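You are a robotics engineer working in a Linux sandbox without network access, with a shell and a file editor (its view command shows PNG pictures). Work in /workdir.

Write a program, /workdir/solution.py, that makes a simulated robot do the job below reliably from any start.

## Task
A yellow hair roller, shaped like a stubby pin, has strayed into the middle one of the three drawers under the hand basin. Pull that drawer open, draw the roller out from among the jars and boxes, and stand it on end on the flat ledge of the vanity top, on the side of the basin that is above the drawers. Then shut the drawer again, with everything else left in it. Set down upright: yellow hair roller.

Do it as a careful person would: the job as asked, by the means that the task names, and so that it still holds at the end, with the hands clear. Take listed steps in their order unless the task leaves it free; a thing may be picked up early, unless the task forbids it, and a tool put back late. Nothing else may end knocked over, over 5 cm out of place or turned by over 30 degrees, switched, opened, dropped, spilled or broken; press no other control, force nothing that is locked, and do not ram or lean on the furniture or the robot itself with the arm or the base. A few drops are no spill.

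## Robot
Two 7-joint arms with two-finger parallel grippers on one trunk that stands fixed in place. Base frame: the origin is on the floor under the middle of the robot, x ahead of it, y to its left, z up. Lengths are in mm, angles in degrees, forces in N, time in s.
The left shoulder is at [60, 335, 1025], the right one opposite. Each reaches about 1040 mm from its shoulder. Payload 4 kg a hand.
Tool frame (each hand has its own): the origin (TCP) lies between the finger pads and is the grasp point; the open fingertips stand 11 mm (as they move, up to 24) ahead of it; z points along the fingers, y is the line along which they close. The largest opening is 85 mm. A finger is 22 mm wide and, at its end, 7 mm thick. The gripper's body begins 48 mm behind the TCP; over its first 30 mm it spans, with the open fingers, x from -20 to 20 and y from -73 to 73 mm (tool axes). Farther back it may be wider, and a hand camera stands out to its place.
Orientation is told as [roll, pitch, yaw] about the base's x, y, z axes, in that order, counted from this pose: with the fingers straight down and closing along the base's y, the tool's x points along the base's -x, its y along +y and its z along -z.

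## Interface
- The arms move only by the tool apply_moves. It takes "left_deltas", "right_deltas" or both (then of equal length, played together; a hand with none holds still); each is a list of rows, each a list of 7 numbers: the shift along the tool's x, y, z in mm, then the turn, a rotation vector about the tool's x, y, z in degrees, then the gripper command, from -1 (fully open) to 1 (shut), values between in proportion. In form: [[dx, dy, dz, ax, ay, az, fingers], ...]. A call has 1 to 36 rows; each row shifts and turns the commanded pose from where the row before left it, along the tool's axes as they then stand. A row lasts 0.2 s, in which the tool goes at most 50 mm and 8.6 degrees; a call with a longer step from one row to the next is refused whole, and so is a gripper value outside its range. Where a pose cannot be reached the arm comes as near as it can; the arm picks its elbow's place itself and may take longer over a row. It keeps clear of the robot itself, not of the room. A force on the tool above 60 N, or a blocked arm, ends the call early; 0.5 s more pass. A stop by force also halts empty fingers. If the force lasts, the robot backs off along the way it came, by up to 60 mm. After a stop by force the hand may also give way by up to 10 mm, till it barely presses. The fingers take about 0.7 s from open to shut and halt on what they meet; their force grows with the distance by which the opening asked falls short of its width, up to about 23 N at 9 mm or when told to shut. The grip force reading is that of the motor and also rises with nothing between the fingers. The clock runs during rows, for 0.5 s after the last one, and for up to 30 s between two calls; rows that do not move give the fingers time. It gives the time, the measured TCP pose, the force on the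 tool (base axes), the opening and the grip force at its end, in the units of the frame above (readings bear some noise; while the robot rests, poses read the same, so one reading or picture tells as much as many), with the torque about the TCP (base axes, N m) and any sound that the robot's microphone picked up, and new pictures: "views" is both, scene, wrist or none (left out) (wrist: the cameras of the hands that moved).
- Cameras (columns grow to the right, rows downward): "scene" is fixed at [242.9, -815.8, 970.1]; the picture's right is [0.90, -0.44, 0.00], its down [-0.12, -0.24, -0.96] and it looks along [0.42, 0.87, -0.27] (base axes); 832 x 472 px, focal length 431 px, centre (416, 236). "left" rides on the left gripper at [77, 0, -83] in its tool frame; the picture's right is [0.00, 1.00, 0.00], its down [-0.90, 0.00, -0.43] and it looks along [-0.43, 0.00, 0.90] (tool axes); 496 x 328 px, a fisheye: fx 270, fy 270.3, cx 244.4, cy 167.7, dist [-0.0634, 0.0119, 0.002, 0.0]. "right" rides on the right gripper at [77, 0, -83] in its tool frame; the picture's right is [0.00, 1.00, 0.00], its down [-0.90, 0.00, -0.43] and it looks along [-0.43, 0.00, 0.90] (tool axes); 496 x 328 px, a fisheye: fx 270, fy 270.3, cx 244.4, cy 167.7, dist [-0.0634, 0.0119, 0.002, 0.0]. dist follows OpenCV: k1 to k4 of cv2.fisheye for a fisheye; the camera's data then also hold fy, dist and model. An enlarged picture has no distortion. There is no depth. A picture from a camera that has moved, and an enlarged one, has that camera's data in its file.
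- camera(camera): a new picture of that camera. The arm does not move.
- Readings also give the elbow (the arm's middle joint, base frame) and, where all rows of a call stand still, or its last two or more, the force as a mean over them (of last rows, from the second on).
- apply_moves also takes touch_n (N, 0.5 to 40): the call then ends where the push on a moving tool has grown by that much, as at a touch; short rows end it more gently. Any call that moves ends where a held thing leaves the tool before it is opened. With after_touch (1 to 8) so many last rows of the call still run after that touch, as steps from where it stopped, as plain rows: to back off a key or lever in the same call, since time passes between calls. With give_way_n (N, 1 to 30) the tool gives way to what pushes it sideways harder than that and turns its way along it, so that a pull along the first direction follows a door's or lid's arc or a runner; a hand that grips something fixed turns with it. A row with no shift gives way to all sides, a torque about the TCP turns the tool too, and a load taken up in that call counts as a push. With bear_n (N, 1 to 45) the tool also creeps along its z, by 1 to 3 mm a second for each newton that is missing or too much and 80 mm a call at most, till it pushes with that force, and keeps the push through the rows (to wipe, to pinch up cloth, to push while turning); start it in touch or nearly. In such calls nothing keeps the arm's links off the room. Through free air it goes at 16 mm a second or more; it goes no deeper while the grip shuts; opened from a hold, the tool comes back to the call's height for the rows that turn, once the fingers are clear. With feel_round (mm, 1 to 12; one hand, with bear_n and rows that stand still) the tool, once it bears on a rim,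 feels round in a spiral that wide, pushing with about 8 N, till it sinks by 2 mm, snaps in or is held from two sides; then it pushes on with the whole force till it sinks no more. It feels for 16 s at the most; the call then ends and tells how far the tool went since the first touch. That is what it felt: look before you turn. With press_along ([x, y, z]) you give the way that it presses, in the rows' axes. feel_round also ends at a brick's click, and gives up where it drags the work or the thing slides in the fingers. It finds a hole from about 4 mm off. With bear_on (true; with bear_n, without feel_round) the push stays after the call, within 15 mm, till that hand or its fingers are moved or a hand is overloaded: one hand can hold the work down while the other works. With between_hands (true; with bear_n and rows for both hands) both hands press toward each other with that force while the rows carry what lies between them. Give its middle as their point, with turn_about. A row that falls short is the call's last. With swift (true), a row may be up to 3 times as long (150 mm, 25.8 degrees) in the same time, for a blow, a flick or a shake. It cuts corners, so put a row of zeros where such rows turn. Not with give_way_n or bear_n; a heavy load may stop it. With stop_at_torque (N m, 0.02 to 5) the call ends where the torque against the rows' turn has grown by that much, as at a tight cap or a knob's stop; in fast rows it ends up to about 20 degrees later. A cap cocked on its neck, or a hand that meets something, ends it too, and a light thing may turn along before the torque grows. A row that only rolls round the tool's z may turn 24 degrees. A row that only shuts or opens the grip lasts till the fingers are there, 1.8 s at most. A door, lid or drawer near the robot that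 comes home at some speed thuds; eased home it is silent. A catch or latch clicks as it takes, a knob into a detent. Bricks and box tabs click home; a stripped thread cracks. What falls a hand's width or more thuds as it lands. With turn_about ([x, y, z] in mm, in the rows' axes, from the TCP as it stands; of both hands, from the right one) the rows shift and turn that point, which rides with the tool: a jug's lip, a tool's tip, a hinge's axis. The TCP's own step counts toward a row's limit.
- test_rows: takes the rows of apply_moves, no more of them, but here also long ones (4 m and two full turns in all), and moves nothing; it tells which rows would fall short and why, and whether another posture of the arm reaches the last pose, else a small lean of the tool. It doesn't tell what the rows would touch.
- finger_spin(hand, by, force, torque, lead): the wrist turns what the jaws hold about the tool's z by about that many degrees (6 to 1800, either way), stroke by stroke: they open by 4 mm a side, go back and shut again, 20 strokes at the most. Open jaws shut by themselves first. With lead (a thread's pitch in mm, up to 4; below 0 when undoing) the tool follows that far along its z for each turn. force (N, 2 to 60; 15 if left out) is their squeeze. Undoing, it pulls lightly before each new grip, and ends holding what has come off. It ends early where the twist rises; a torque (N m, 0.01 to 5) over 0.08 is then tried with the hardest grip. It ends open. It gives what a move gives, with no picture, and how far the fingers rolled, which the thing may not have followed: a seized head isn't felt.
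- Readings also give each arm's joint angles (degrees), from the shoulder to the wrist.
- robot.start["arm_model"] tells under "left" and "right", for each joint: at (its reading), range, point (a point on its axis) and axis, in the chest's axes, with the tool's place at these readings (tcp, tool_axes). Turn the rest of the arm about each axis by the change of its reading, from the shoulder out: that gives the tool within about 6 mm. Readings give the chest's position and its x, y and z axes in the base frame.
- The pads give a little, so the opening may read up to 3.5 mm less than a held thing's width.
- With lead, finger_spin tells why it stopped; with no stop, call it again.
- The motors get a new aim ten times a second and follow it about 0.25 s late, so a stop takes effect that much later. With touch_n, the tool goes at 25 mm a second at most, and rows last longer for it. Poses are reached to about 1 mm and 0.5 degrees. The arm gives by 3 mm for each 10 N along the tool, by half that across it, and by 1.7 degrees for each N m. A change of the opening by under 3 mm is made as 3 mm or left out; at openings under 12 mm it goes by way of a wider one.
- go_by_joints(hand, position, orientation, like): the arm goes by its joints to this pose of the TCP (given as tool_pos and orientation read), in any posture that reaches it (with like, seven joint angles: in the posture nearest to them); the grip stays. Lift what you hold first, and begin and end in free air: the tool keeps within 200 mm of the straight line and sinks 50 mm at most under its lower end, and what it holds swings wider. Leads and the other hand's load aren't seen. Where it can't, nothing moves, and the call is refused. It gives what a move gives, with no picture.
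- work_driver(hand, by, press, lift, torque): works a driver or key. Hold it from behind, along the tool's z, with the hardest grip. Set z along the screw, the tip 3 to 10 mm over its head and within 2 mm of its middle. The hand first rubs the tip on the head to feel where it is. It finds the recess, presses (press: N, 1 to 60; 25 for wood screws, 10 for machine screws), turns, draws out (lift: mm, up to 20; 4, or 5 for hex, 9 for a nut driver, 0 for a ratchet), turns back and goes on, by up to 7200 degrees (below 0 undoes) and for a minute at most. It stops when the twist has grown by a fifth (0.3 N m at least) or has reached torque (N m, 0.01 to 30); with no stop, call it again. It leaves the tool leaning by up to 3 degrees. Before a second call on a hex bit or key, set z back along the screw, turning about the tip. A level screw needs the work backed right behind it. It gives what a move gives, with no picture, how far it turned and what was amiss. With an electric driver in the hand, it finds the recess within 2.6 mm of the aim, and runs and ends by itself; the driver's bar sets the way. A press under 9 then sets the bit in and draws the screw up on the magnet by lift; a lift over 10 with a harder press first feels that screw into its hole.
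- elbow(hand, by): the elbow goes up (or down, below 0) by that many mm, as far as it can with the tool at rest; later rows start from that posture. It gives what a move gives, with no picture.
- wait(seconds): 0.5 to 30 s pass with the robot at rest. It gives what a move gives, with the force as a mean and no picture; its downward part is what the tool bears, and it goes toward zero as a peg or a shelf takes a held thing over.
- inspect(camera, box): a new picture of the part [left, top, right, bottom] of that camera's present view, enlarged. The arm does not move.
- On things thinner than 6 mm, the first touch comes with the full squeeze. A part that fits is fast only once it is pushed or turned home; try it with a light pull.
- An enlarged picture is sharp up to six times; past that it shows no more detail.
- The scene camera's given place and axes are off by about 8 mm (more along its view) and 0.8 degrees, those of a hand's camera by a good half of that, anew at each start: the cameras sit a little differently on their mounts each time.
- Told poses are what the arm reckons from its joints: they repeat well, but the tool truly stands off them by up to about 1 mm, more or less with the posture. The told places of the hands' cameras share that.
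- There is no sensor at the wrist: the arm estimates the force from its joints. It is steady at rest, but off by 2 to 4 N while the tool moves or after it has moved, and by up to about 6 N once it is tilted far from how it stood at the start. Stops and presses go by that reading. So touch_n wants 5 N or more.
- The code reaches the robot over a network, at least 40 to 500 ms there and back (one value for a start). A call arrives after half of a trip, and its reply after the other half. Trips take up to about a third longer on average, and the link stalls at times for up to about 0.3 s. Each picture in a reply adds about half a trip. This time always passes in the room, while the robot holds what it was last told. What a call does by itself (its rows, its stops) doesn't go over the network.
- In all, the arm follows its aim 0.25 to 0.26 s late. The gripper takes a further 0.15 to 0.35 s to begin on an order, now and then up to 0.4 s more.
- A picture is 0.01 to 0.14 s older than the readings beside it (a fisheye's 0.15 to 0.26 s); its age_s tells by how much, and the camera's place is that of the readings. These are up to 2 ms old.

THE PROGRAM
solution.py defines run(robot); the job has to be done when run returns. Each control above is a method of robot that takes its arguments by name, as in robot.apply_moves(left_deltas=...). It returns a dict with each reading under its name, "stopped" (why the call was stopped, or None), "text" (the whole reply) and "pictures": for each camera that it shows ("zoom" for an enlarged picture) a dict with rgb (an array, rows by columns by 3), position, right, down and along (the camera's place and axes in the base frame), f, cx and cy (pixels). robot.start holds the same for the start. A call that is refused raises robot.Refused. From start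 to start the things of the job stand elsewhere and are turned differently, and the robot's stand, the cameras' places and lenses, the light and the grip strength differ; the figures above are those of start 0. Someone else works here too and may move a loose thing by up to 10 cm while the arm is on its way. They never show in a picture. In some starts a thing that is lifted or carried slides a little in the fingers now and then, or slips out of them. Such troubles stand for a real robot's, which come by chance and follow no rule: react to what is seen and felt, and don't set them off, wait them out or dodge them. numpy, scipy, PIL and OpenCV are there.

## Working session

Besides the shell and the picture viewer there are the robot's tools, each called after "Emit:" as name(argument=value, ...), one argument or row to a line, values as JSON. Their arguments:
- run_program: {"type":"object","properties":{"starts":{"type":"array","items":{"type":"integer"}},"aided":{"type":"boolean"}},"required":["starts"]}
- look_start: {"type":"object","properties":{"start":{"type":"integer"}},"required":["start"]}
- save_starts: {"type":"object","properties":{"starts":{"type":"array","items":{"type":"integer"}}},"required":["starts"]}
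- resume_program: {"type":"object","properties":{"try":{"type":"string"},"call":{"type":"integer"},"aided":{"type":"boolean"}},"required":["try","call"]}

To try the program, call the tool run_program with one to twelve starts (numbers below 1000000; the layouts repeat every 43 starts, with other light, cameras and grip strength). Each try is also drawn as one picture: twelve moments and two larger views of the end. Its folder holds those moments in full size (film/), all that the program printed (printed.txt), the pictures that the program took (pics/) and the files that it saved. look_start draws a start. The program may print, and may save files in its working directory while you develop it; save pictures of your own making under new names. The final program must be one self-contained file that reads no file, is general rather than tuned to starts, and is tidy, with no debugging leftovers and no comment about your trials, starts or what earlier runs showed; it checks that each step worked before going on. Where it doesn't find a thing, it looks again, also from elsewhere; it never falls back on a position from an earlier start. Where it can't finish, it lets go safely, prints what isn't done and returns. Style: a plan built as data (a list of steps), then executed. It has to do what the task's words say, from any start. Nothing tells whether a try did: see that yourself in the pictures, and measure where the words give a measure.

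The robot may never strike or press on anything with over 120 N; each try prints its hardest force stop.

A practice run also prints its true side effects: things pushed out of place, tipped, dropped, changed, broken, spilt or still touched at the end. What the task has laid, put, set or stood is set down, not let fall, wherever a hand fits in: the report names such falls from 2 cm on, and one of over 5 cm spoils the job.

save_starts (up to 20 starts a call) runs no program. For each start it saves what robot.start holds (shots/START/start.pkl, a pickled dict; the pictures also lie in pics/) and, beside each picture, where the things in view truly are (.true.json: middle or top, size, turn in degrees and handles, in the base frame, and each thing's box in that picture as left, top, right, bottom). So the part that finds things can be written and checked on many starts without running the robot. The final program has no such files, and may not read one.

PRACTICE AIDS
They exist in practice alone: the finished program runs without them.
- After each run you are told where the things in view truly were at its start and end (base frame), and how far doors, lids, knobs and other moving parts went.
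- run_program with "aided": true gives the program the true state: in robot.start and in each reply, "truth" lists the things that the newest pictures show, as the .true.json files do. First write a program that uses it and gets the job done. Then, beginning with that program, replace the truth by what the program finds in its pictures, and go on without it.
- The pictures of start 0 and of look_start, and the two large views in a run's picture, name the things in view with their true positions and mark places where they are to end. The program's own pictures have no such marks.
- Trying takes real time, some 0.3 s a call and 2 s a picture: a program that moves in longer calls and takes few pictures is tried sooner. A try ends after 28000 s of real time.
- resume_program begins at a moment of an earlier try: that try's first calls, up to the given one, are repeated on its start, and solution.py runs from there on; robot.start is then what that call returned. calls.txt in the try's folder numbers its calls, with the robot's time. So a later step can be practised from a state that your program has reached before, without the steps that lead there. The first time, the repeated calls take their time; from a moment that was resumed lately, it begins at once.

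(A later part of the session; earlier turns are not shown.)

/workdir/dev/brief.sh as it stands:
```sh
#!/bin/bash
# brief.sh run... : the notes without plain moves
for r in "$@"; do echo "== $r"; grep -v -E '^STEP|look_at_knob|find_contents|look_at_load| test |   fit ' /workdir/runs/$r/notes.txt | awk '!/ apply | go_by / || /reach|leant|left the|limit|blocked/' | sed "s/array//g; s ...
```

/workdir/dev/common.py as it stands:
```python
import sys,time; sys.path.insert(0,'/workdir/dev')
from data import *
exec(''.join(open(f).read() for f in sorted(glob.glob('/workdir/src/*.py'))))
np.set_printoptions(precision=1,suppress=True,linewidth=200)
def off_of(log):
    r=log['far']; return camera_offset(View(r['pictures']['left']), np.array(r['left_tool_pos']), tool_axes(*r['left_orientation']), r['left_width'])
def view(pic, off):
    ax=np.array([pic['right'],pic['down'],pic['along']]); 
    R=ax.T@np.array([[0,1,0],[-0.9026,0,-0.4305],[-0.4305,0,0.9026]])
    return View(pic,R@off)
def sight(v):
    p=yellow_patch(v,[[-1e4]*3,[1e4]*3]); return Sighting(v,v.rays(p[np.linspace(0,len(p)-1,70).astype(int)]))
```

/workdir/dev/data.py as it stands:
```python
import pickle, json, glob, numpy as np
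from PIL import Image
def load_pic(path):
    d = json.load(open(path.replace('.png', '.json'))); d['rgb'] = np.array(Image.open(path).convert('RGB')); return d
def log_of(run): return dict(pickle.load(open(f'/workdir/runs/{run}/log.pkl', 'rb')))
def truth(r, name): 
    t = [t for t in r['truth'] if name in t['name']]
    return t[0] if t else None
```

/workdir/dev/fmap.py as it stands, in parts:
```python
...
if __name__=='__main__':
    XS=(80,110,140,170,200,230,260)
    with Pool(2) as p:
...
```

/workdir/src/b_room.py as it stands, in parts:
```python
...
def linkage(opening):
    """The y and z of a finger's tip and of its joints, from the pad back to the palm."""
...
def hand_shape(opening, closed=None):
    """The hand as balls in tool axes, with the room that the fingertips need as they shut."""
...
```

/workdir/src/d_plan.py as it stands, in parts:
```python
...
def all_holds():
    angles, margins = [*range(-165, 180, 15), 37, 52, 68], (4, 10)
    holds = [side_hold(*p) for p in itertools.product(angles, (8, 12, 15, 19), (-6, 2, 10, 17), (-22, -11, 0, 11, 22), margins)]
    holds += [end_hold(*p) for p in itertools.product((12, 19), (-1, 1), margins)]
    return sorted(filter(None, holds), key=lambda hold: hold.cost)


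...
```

View /workdir/runs/018_start16/film.png

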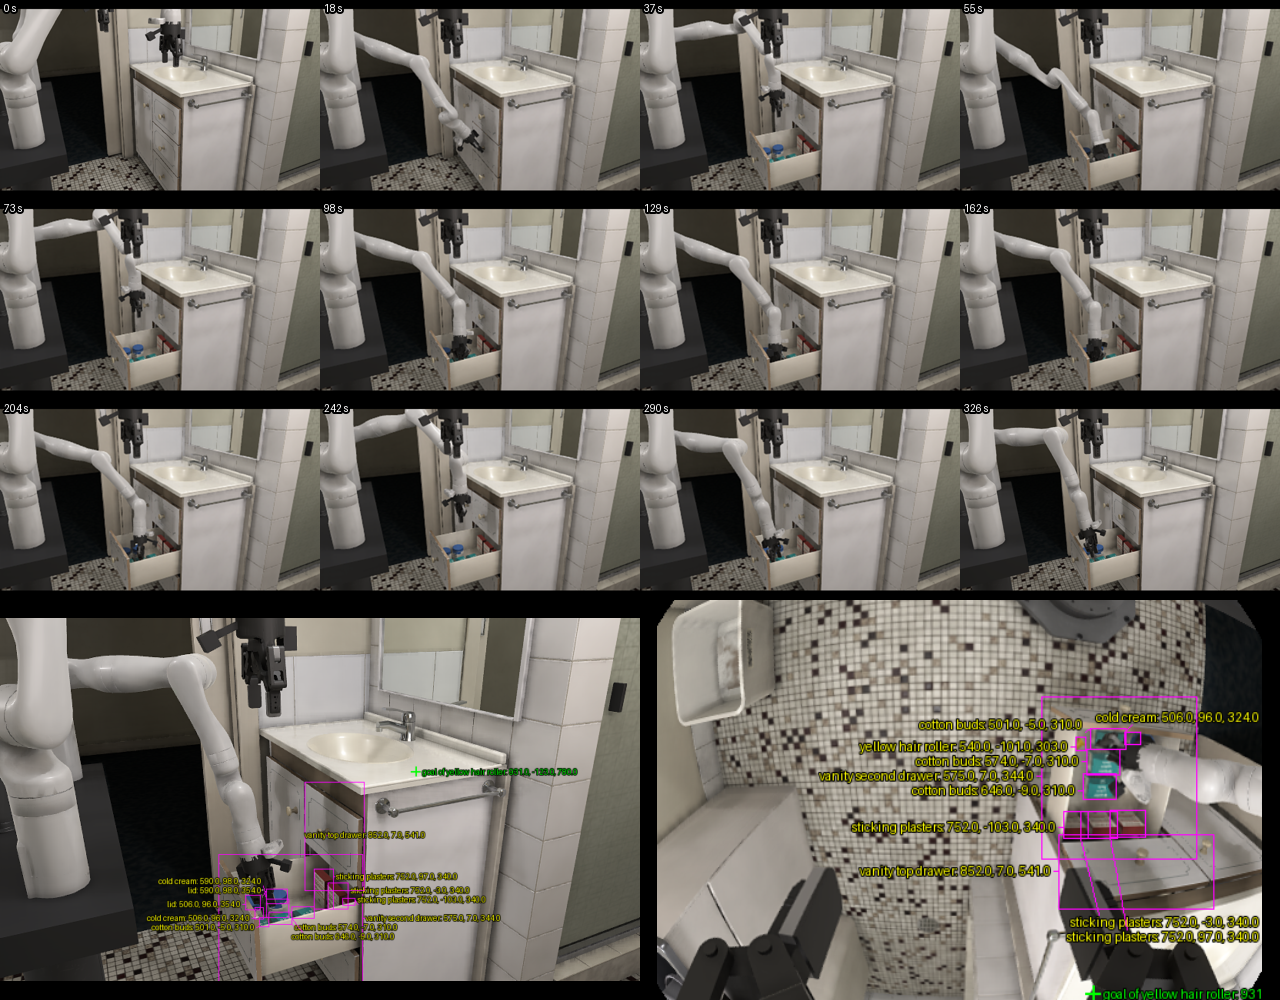

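```bash
cd /workdir && W=200 dev/brief.sh 018_start19 018_start14 018_start22 | grep -v "nudge_roller" | cut -c1-190 | head -120
```

```text
== 018_start19
 locate_roller (c[541.6 4.9 318.5] a[ 0 0 100], rel, [130, -102, -52], misfit 0.29, 3, TRUE, ([542, 3, 318] t 0 y 0)) 
 hover_over_roller (hold, c[-1. 0. 15.7] a[ 50 0 -87], open 48 cost 2.1, clear, ([15.3])) 
 locate_in_hand (misfit 0.39, c[542.2 5.2 355.3] a[ -2 -18 98], TRUE, ([541, 2, 353] t 0 y 0)) 
 46 apply 29 t 54.9 [542.9, 8.7, 483.9] [-0.1, 30, 82.8] w 0 J [ -5 98 -45 72 44 23 63] stopped in row 5 the held thing left the tool
FAILED carry it to the ledge : stopped in row 5 the held thing left the tool
 locate_roller (c[539.6 5.1 318.5] a[ 0 0 100], rel, [128, -101, -52], misfit 0.26, 3, TRUE, ([539, 3, 318] t 0 y 16)) 
 hover_over_roller (hold, c[-1. 0. 15.7] a[ 50 0 -87], open 48 cost 2.1, clear, ([14.7])) 
 hover_over_roller (hold, c[-1. 0. 15.7] a[ 50 0 -87], open 48 cost 2.1, clear, ([14.9])) 
 locate_in_hand (misfit 0.29, c[539. 2.1 352.7] a[ 1 0 100], TRUE, ([539, 3, 353] t 0 y 16)) 
 76 apply 29 t 82.9 [539.9, 11.2, 516.2] [0.3, 30, 82.5] w 0 J [ -5 94 -44 76 41 23 64] stopped in row 6 the held thing left the tool
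FAILED carry it to the ledge : stopped in row 6 the held thing left the tool
 locate_roller (c[537.5 5.4 318.5] a[ 0 0 100], rel, [125, -101, -52], misfit 0.26, 3, TRUE, ([538, 3, 318] t 0 y 15)) 
 hover_over_roller (hold, c[-1. 0. 15.7] a[ 50 0 -87], open 48 cost 2.1, clear, ([12.6])) 
 locate_in_hand (misfit 0.10, c[537.7 3.4 352.3] a[ 0 0 100], TRUE, ([537, 4, 353] t 0 y 15)) 
 102 apply 30 t 109 [577.1, 16.3, 524] [0, 30.4, 82.6] w 0 J [ -6 95 -48 68 39 30 68] stopped in row 9 the held thing left the tool
FAILED carry it to the ledge : stopped in row 9 the held thing left the tool
 locate_roller (c[543.7 5.4 318.5] a[ 0 0 100], rel, [132, -101, -52], misfit 0.28, 3, TRUE, ([544, 3, 318] t 0 y 16)) 
 hover_over_roller (hold, c[-1. 0. 15.7] a[ 50 0 -87], open 48 cost 2.1, clear, ([15.])) 
 hover_over_roller (hold, c[-1. 0. 15.7] a[ 50 0 -87], open 48 cost 2.1, clear, ([16.4])) 
 locate_in_hand (misfit 0.11, c[542.5 2.4 352.6] a[ 0 0 100], TRUE, ([542, 3, 354] t 0 y 16)) 
 132 apply 30 t 136.2 [544, 10.9, 503.3] [-0.2, 29.7, 82.6] w 0 J [ -4 95 -43 74 40 22 64] stopped in row 6 the held thing left the tool
FAILED carry it to the ledge : stopped in row 6 the held thing left the tool
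 locate_roller (c[542.1 9.6 318.5] a[ 0 0 100], rel, [130, -97, -52], misfit 0.24, 3, TRUE, ([542, 8, 318] t 0 y 13)) 
 hover_over_roller (hold, c[-5. 0. 16.7] a[ 50 0 -87], open 48 cost 3, clear, ([16.6])) 
 locate_in_hand (misfit 0.09, c[542.8 8.4 352.2] a[ 0 0 100], TRUE, ([542, 9, 353] t 0 y 13)) 
 158 apply 30 t 162.3 [543.1, 12, 519.5] [0.3, 29.6, 82.8] w 0 J [ -4 92 -43 76 38 23 64] stopped in row 7 the held thing left the tool
FAILED carry it to the ledge : stopped in row 7 the held thing left the tool
 locate_roller (c[533.2 -9.7 303.8] a[-25 -97 0], rel, [121, -116, -67], misfit 0.41, 3, TRUE, ([532, -13, 303] t 90 y -13)) 
 hover_over_roller (hold, c[-5.8 0. 20.6] a[-97 0 26], open 48 cost 8.1, clear, ([6.2])) 
 hover_over_roller (hold, c[-5.8 0. 20.6] a[-97 0 26], open 48 cost 8.1, clear, ([6.2])) 
 locate_in_hand (misfit 0.21, c[533.5 -15. 337.9] a[-25 -97 -2], TRUE, ([532, -14, 338] t 90 y -14)) 
FAILED carry it to the ledge : there is no way to carry the roller
 locate_roller (c[533.1 -11.7 303.8] a[-26 -97 0], rel, [121, -118, -67], misfit 0.36, 3, TRUE, ([533, -13, 303] t 90 y -14)) 
 hover_over_roller (hold, c[-5.8 0. 20.6] a[-97 0 26], open 48 cost 8.1, clear, ([6.2])) 
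 hover_over_roller (hold, c[-5.8 0. 20.6] a[-97 0 26], open 48 cost 8.1, clear, ([6.2])) 
 locate_in_hand (misfit 0.28, c[535.5 -15.3 338.6] a[-26 -97 -3], TRUE, ([535, -14, 338] t 90 y -15)) 
FAILED carry it to the ledge : there is no way to carry the roller
 locate_roller (c[537.6 -11.3 303.8] a[-26 -97 0], rel, [126, -118, -67], misfit 0.40, 3, TRUE, ([536, -14, 303] t 90 y -14)) 
 hover_over_roller (hold, c[-5.8 0. 20.6] a[-97 0 26], open 48 cost 8.1, clear, ([6.2])) 
 hover_over_roller (hold, c[-5.8 0. 20.6] a[-97 0 26], open 48 cost 8.1, clear, ([6.2])) 
 locate_in_hand (misfit 0.18, c[540. -16. 334.2] a[-25 -97 -2], TRUE, ([539, -14, 335] t 91 y -15)) 
FAILED carry it to the ledge : the roller has slid to the fingertips
== 018_start14
 locate_roller (c[547.7 -54.4 318.5] a[ 0 0 100], rel, [139, -112, -52], misfit 0.19, 3, TRUE, ([546, -54, 318] t 0 y -125)) 
 hover_over_roller (hold, c[-6. 0. 16.] a[ 60 0 -80], open 48 cost 3, clear, ([19.2])) 
 locate_in_hand (misfit 0.12, c[547.2 -54.6 352.1] a[ 0 3 100], TRUE, ([547, -54, 354] t 0 y -124)) 
 46 apply 30 t 64 [573.8, -32.5, 553.9] [0.9, 35.9, 94.7] w 0 J [ -6 94 -50 76 49 18 46] stopped in row 10 the held thing left the tool
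FAILED carry it to the ledge : stopped in row 10 the held thing left the tool
 locate_roller (c[614.3 -46.8 303.8] a[ 99 -16 0], rel, [206, -104, -67], misfit 0.30, 3, TRUE, ([614, -48, 303] t 90 y -100)) 
 hover_over_roller (hold, c[ 4.8 -2.2 21.8] a[ 80 -37 46], open 51 cost 26.8, clear, ([1.8])) 
 locate_in_hand (misfit 0.45, c[613. -47.3 336.5] a[ 85 -52 -3], TRUE, ([613, -48, 338] t 90 y -123)) 
FAILED carry it to the ledge : there is no way to carry the roller
 locate_roller (c[614.8 -45.8 303.8] a[ 85 -53 0], rel, [206, -103, -67], misfit 0.29, 3, TRUE, ([614, -47, 303] t 90 y -122)) 
 hover_over_roller (hold, c[-1.7 0. 18. ] a[87 0 50], open 48 cost 7.2, clear, ([3.])) 
 locate_in_hand (misfit 0.35, c[614.2 -44. 335.1] a[ 85 -53 2], TRUE, ([615, -44, 337] t 90 y -122)) 
FAILED carry it to the ledge : there is no way to carry the roller
 locate_roller (c[616.9 -44.6 303.8] a[ 85 -53 0], rel, [208, -102, -67], misfit 0.29, 3, TRUE, ([616, -45, 303] t 90 y -122)) 
 hover_over_roller (hold, c[-8.7 0. 14. ] a[87 0 50], open 48 cost 9.6, clear, ([3.])) 
 locate_in_hand (misfit 0.30, c[616.9 -42.9 335. ] a[ 85 -52 -2], TRUE, ([617, -43, 338] t 90 y -122)) 
FAILED carry it to the ledge : the roller has slid to the fingertips
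 locate_roller (c[619.1 -42.6 303.8] a[ 85 -53 0], rel, [210, -100, -67], misfit 0.28, 3, TRUE, ([618, -43, 303] t 90 y -122)) 
 hover_over_roller (hold, c[ 5.8 0. 20.6] a[97 0 26], open 48 cost 8.1, clear, ([3.3])) 
 locate_in_hand (misfit 0.49, c[618.7 -40.3 339. ] a[ 85 -52 -1], TRUE, ([619, -41, 338] t 90 y -121)) 
FAILED carry it to the ledge : there is no way to carry the roller
 locate_roller (c[621. -40. 303.8] a[ 85 -52 0], rel, [212, -97, -67], misfit 0.29, 3, TRUE, ([620, -41, 303] t 90 y -122)) 
 hover_over_roller (hold, c[ 5.8 0. 20.6] a[97 0 26], open 48 cost 8.1, clear, ([5.5])) 
 locate_in_hand (misfit 0.36, c[620.9 -37.7 332.2] a[ 86 -52 -2], TRUE, ([622, -39, 334] t 93 y -120)) 
FAILED carry it to the ledge : the roller has slid to the fingertips
 locate_roller (c[622.8 -37.2 303.8] a[ 86 -51 0], rel, [214, -95, -67], misfit 0.28, 3, TRUE, ([622, -38, 303] t 90 y -121)) 
 hover_over_roller (hold, c[ 5.8 0. 20.6] a[97 0 26], open 48 cost 8.1, clear, ([5.1])) 
 locate_in_hand (misfit 0.45, c[623.1 -33.9 334.9] a[ 85 -51 -16], TRUE, ([624, -35, 337] t 90 y -121)) 
FAILED carry it to the ledge : there is no way to carry the roller
 locate_roller (c[624.7 -34.4 303.8] a[ 86 -51 0], rel, [216, -92, -67], misfit 0.29, 3, TRUE, ([624, -35, 303] t 90 y -121)) 
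 hover_over_roller (hold, c[-1.9 0. 18.5] a[97 0 26], open 48 cost 6.8, clear, ([5.8])) 
 locate_in_hand (misfit 0.30, c[624.2 -31.4 335.7] a[ 86 -51 2], TRUE, ([625, -32, 338] t 90 y -121)) 
FAILED carry it to the ledge : there is no way to carry the roller
== 018_start22
 locate_roller (c[587.3 -54. 318.5] a[ 0 0 100], rel, [128, -111, -52], misfit 0.21, 3, TRUE, ([585, -53, 318] t 0 y 49)) 
 hover_over_roller (hold, c[-6. 0. 16.] a[ 60 0 -80], open 48 cost 3, clear, ([9.8])) 
 locate_in_hand (misfit 0.12, c[586.9 -54.2 353.1] a[ 0 -1 100], TRUE, ([588, -53, 354] t 0 y 50)) 
 46 apply 30 t 67.7 [586.7, -48.5, 471.5] [0.2, 37.1, 90.4] w 0 J [ -2 107 -54 59 41 25 67] stopped in row 5 the held thing left the tool
FAILED carry it to the ledge : stopped in row 5 the held thing left the tool
 locate_roller (c[587.6 -55.9 318.5] a[ 0 0 100], rel, [128, -113, -52], misfit 0.20, 3, TRUE, ([585, -55, 318] t 0 y 69)) 
 hover_over_roller (hold, c[-6. 0. 16.] a[ 60 0 -80], open 48 cost 3, clear, ([10.1])) 
 locate_in_hand (misfit 0.10, c[586.4 -56.1 351.8] a[ 0 -1 100], TRUE, ([587, -55, 353] t 0 y 68)) 
 72 apply 30 t 105.6 [622.3, -33.6, 718.9] [0.3, 33, 107.3] w 0 J [ 0 70 -42 82 32 20 33] stopped in row 16 the held thing left the tool
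FAILED carry it to the ledge : stopped in row 16 the held thing left the tool
 locate_roller (c[628.1 -65.2 303.8] a[ -2 -100 0], rel, [169, -122, -67], misfit 0.30, 3, TRUE, ([625, -64, 303] t 90 y -1)) 
 hover_over_roller (hold, c[ 5.1 1.1 21.9] a[85 19 49], open 55 cost 16.1, clear, ([3.3])) 
 locate_in_hand (misfit 0.31, c[627.1 -64.2 337.2] a[ 17 -98 3], TRUE, ([628, -63, 338] t 90 y 10)) 
FAILED carry it to the ledge : there is no way to carry the roller
 locate_roller (c[630.1 -64.7 303.8] a[ 18 -98 0], rel, [171, -121, -67], misfit 0.30, 3, TRUE, ([627, -63, 303] t 90 y 10)) 
 hover_over_roller (hold, c[ 5.2 0. 22. ] a[87 0 50], open 48 cost 8.4, clear, ([4.])) 
 locate_in_hand (misfit 0.25, c[629.2 -63.7 336.7] a[ 19 -98 0], TRUE, ([629, -63, 338] t 90 y 11)) 
FAILED carry it to the ledge : there is no way to carry the roller
 locate_roller (c[631.6 -63.8 303.8] a[ 19 -98 0], rel, [173, -120, -67], misfit 0.30, 3, TRUE, ([629, -63, 303] t 90 y 11)) 
 hover_over_roller (hold, c[ 5.2 0. 22. ] a[87 0 50], open 48 cost 8.4, clear, ([4.])) 
 locate_in_hand (misfit 0.31, c[630.9 -63.5 336.6] a[ 19 -98 -1], TRUE, ([631, -63, 338] t 90 y 11)) 
FAILED carry it to the ledge : there is no way to carry the roller
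 locate_roller (c[634.7 -65. 303.8] a[ 20 -98 0], rel, [176, -122, -67], misfit 0.31, 3, TRUE, ([632, -64, 303] t 90 y 11)) 
 hover_over_roller (hold, c[ 5.1 1.1 21.9] a[85 19 49], open 55 cost 16.1, clear, ([3.3])) 
 locate_in_hand (misfit 0.28, c[634.4 -63.2 337.4] a[ 38 -92 1], TRUE, ([634, -62, 339] t 90 y 23)) 
FAILED carry it to the ledge : there is no way to carry the roller
 locate_roller (c[637.1 -62.7 303.8] a[ 39 -92 0], rel, [178, -119, -67], misfit 0.32, 3, TRUE, ([634, -62, 303] t 90 y 22)) 
 hover_over_roller (hold, c[ 5.2 0. 22. ] a[87 0 50], open 48 cost 8.4, clear, ([4.])) 
 locate_in_hand (misfit 0.24, c[636.8 -62.4 336.4] a[ 38 -92 2], TRUE, ([637, -61, 338] t 90 y 22)) 
FAILED carry it to the ledge : there is no way to carry the roller
 locate_roller (c[639.4 -61.3 303.8] a[ 39 -92 0], rel, [180, -118, -67], misfit 0.32, 3, TRUE, ([637, -61, 303] t 90 y 22)) 
 hover_over_roller (hold, c[ 5.2 0. 22. ] a[87 0 50], open 48 cost 8.4, clear, ([4.])) 
 locate_in_hand (misfit 0.25, c[638.1 -61.8 336.8] a[ 39 -92 -1], TRUE, ([638, -61, 338] t 90 y 23)) 
FAILED carry it to the ledge : there is no way to carry the roller
```

```bash
cd /workdir && cat runs/019_start19/printed.txt | cut -c1-220 | head -40; cat runs/020_start19/printed.txt | cut -c1-220 | head -40; cat dev/exp1.py
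```

```text
{'clock': 52.9, 'left_width': 27.5, 'left_grip_force': 30.0, 'left_tool_pos': [542.7, 8.8, 367.4]}
53.8 [542.4, 9.4, 394.7] 27.5 30.8 [ -1.  -6. -14.] None
55.0 [542.3, 9.0, 422.6] 0.0 24.8 [  -0.   -7. -105.] stopped in row 2 (left hand): the held thing left the tool; the commanded pose is now the measured one
52.8 27.5 [-0.8, -0.4, 2.1]
54.0 [543.2, 9.3, 350.6] 27.5 30.6 [-1. -6.  2.] None
55.1 [543.2, 8.5, 386.4] 27.5 30.0 [-1. -6.  3.] None
56.4 [541.5, 9.2, 420.0] 0.0 23.1 [   0.   -7. -102.] stopped in row 3 (left hand): the held thing left the tool; the commanded pose is now the measured one

def run(robot):
    hand = Hand(robot, "left"); hand.asked_opening = 47.6
    hand.push(shifted(hand.pose, -16 * UP), step=8)
    hand.fingers(0)
    print(hand.reading['clock'], hand.reading['left_width'], hand.reading['left_force'])
    for i in range(12):
        r = robot.apply_moves(**hand._rows(subdivide([hand.pose, shifted(hand.pose, 35 * UP)], 15, 7)), views='wrist'); hand.reading = r
        t = [t for t in r['truth'] if 'yellow' in t['name']]
        print(r['clock'], r['left_tool_pos'], r['left_width'], r['left_grip_force'], t and np.round(np.array(t[0]['centre']) - r['left_tool_pos']), r['stopped'])
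        if r['stopped']: break
```

```bash
cd /workdir/dev && python3 - <<'E'
from common import *
s=pickle.load(open('/workdir/shots/14/start.pkl','rb'))
print([ (j['range']) for j in s['arm_model']['left']['joints']] if 'joints' in s['arm_model']['left'] else s['arm_model']['left'])
print(len(all_holds()), [ (o, linkage(o)[0]) for o in (0,27.6,36,48,57,65,77,85)], len(hand_shape(48,27.6)))
print(linkage(48)); print(linkage(0))
E
sed -i 's/XS=(80,110,140,170,200,230,260)/XS=(80,110,140,180,220,260)/' fmap.py; time python3 fmap.py "[(698,7)]" "[-135,-120,-100,-80]"
```

```text
{'at': [-17.7, 39.82, -54.66, 81.41, 32.65, 75.39, 141.22], 'range': [[-175.0, 175.0], [-126.0, 126.0], [-175.0, 175.0], [2.0, 145.0], [-175.0, 175.0], [-117.0, 117.0], [-175.0, 175.0]], 'point': [[60.0, 330.0, -128.4], [58.4, 335.1, 0.0], [184.8, 382.2, 161.6], [310.4, 418.4, 326.5], [465.1, 287.4, 277.4], [544.9, 223.1, 250.8], [544.9, 222.9, 83.3]], 'axis': [[0.0, 0.0, -1.0], [-0.3041, 0.9526, 0.0], [0.6101, 0.1947, 0.7681], [0.421, 0.7415, -0.5224], [0.7549, -0.6058, -0.2515], [0.6258, 0.78, -0.0003], [0.0005, -0.0007, -1.0]], 'slides': [False, False, False, False, False, False, False], 'tcp': [545.0, 222.8, -58.7], 'tool_axes': [[-1.0, -0.0007, -0.0005], [-0.0007, 1.0, -0.0007], [0.0005, -0.0007, -1.0]]}
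4138 [(0, array([ 0. , 24.2])), (27.6, array([13.8, 23.9])), (36, array([18. , 23.2])), (48, array([24. , 21.5])), (57, array([28.5, 19.8])), (65, array([32.5, 17.9])), (77, array([38.5, 14.2])), (85, array([42.5, 11.2]))] 166
[[ 24.   21.5]
 [ 31.5 -23. ]
 [ 49.5 -29.5]
 [ 61.4 -75.7]
 [ 30.6 -83.5]]
[[  0.   24.2]
 [  7.5 -20.3]
 [ 25.5 -26.8]
 [ 55.5 -63.8]
 [ 30.6 -83.5]]
(698, 7) x=80         x=110        x=140        x=180        x=220        x=260       
y=-135    . . . . . .  . S . . l .  E S s E L L  . . S . . L  . . S . . l  . . S . . .  22s
y=-120    .s.......... .SSSs..LLLl. ESSSSsEsSLLl .ESSSS.ESLLl .E.SSS.E.LLl ....SS....ll 72s
y=-100    .s.......... .SSSSs.SlLSs ESSSSSESSSSs .ESSSS.SSSSs .E.SSS.E.LLL ....SS....LL 120s
y=-80     ............ ssSSsssSSSsS ssSSSSssSSSS ElsSSSssSSSS ...SSS...SLl ............ 166s
real	2m46.849s
user	5m28.536s
sys	0m0.134s
```

```bash
cd /workdir/dev && python3 - <<'E'
import json,glob
for f in sorted(glob.glob('/workdir/shots/16/**/*.true.json',recursive=True))[:1]:
    d=json.load(open(f)); 
    for t in (d if isinstance(d,list) else d.get('things',d)): print({k:v for k,v in t.items() if k!='box'})
E
grep -h -i "plaster" /workdir/runs/018_start16/*.txt | head -3 | cut -c1-300
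sed -i 's/XS=(80,110,140,180,220,260)/XS=eval(sys.argv[3])/' fmap.py; time python3 fmap.py "[(748,57),(648,107),(648,7)]" "[-115,-100,-88]" "(100,120,140,160,190)"
```

```text
{'name': 'vanity second drawer', 'centre': [863.0, 7.0, 344.0], 'handles': [[698.0, 7.0, 371.0]], 'moves': 'slides', 'axis': [-1.0, 0.0, 0.0], 'now': 0.0, 'shut_open': [0.0, 288.0]}
{'name': 'vanity top', 'top': [931.0, -123.0, 780.0], 'size': [124.0, 380.0], 'yaw': -90.0}
(748, 57) x=100        x=120        x=140        x=160        x=190       
y=-115    .Ss....L.... .SSsSs.SSlLs ESSSSsESsLLs .ESSSS.EsLLL .E.SSS.E.LLL 41s
y=-100    .S.......... .SSsSS.SSsSs EESSSSESSSSs .ESSSS.SSSSs .E.SSS.E.SLL 81s
y=-88     s....ss..... ssSsssssSsSs EsSSSSsSSSSS ssSSSSssSSSS l.SSSSs.SSSL 124s
(648, 107) x=100        x=120        x=140        x=160        x=190       
y=-115    .SSSse.LLLse .SSSSs.SLLsE ESSSSsESSLSE ESSSSSESSLLE ESSSSSESSLLL 43s
y=-100    .SSSSe.sSsSe .SSSSS.SSSSE ESSSSSESSSSE ESSSSSESSSSE ESSSSSESSSSs 89s
y=-88     sSSSSssSSSSS sSSSSSssSSSS sSSSSSsSSSSS sSSSSSsSSSSS sSSSSSsSSSSs 140s
(648, 7) x=100        x=120        x=140        x=160        x=190       
y=-115    .SSS.e.LLL.e .SSSSs.SSLSE ESSSSsESSLSE ESSSSSESsLLL ESSSSSEEsLLL 40s
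y=-100    .SSSSe.sLLSe .SSSSS.SSSSs ESSSSSESSSSs ESSSSSESSSSs ESSSSSESSSSs 83s
y=-88     sSSSSsssSSSS ssSSSSssSSSS ssSSSSsSSSSS ssSSSSsSSSSS EsSSSSsSSSSS 131s
real	6m36.291s
user	12m33.888s
sys	0m0.197s
```

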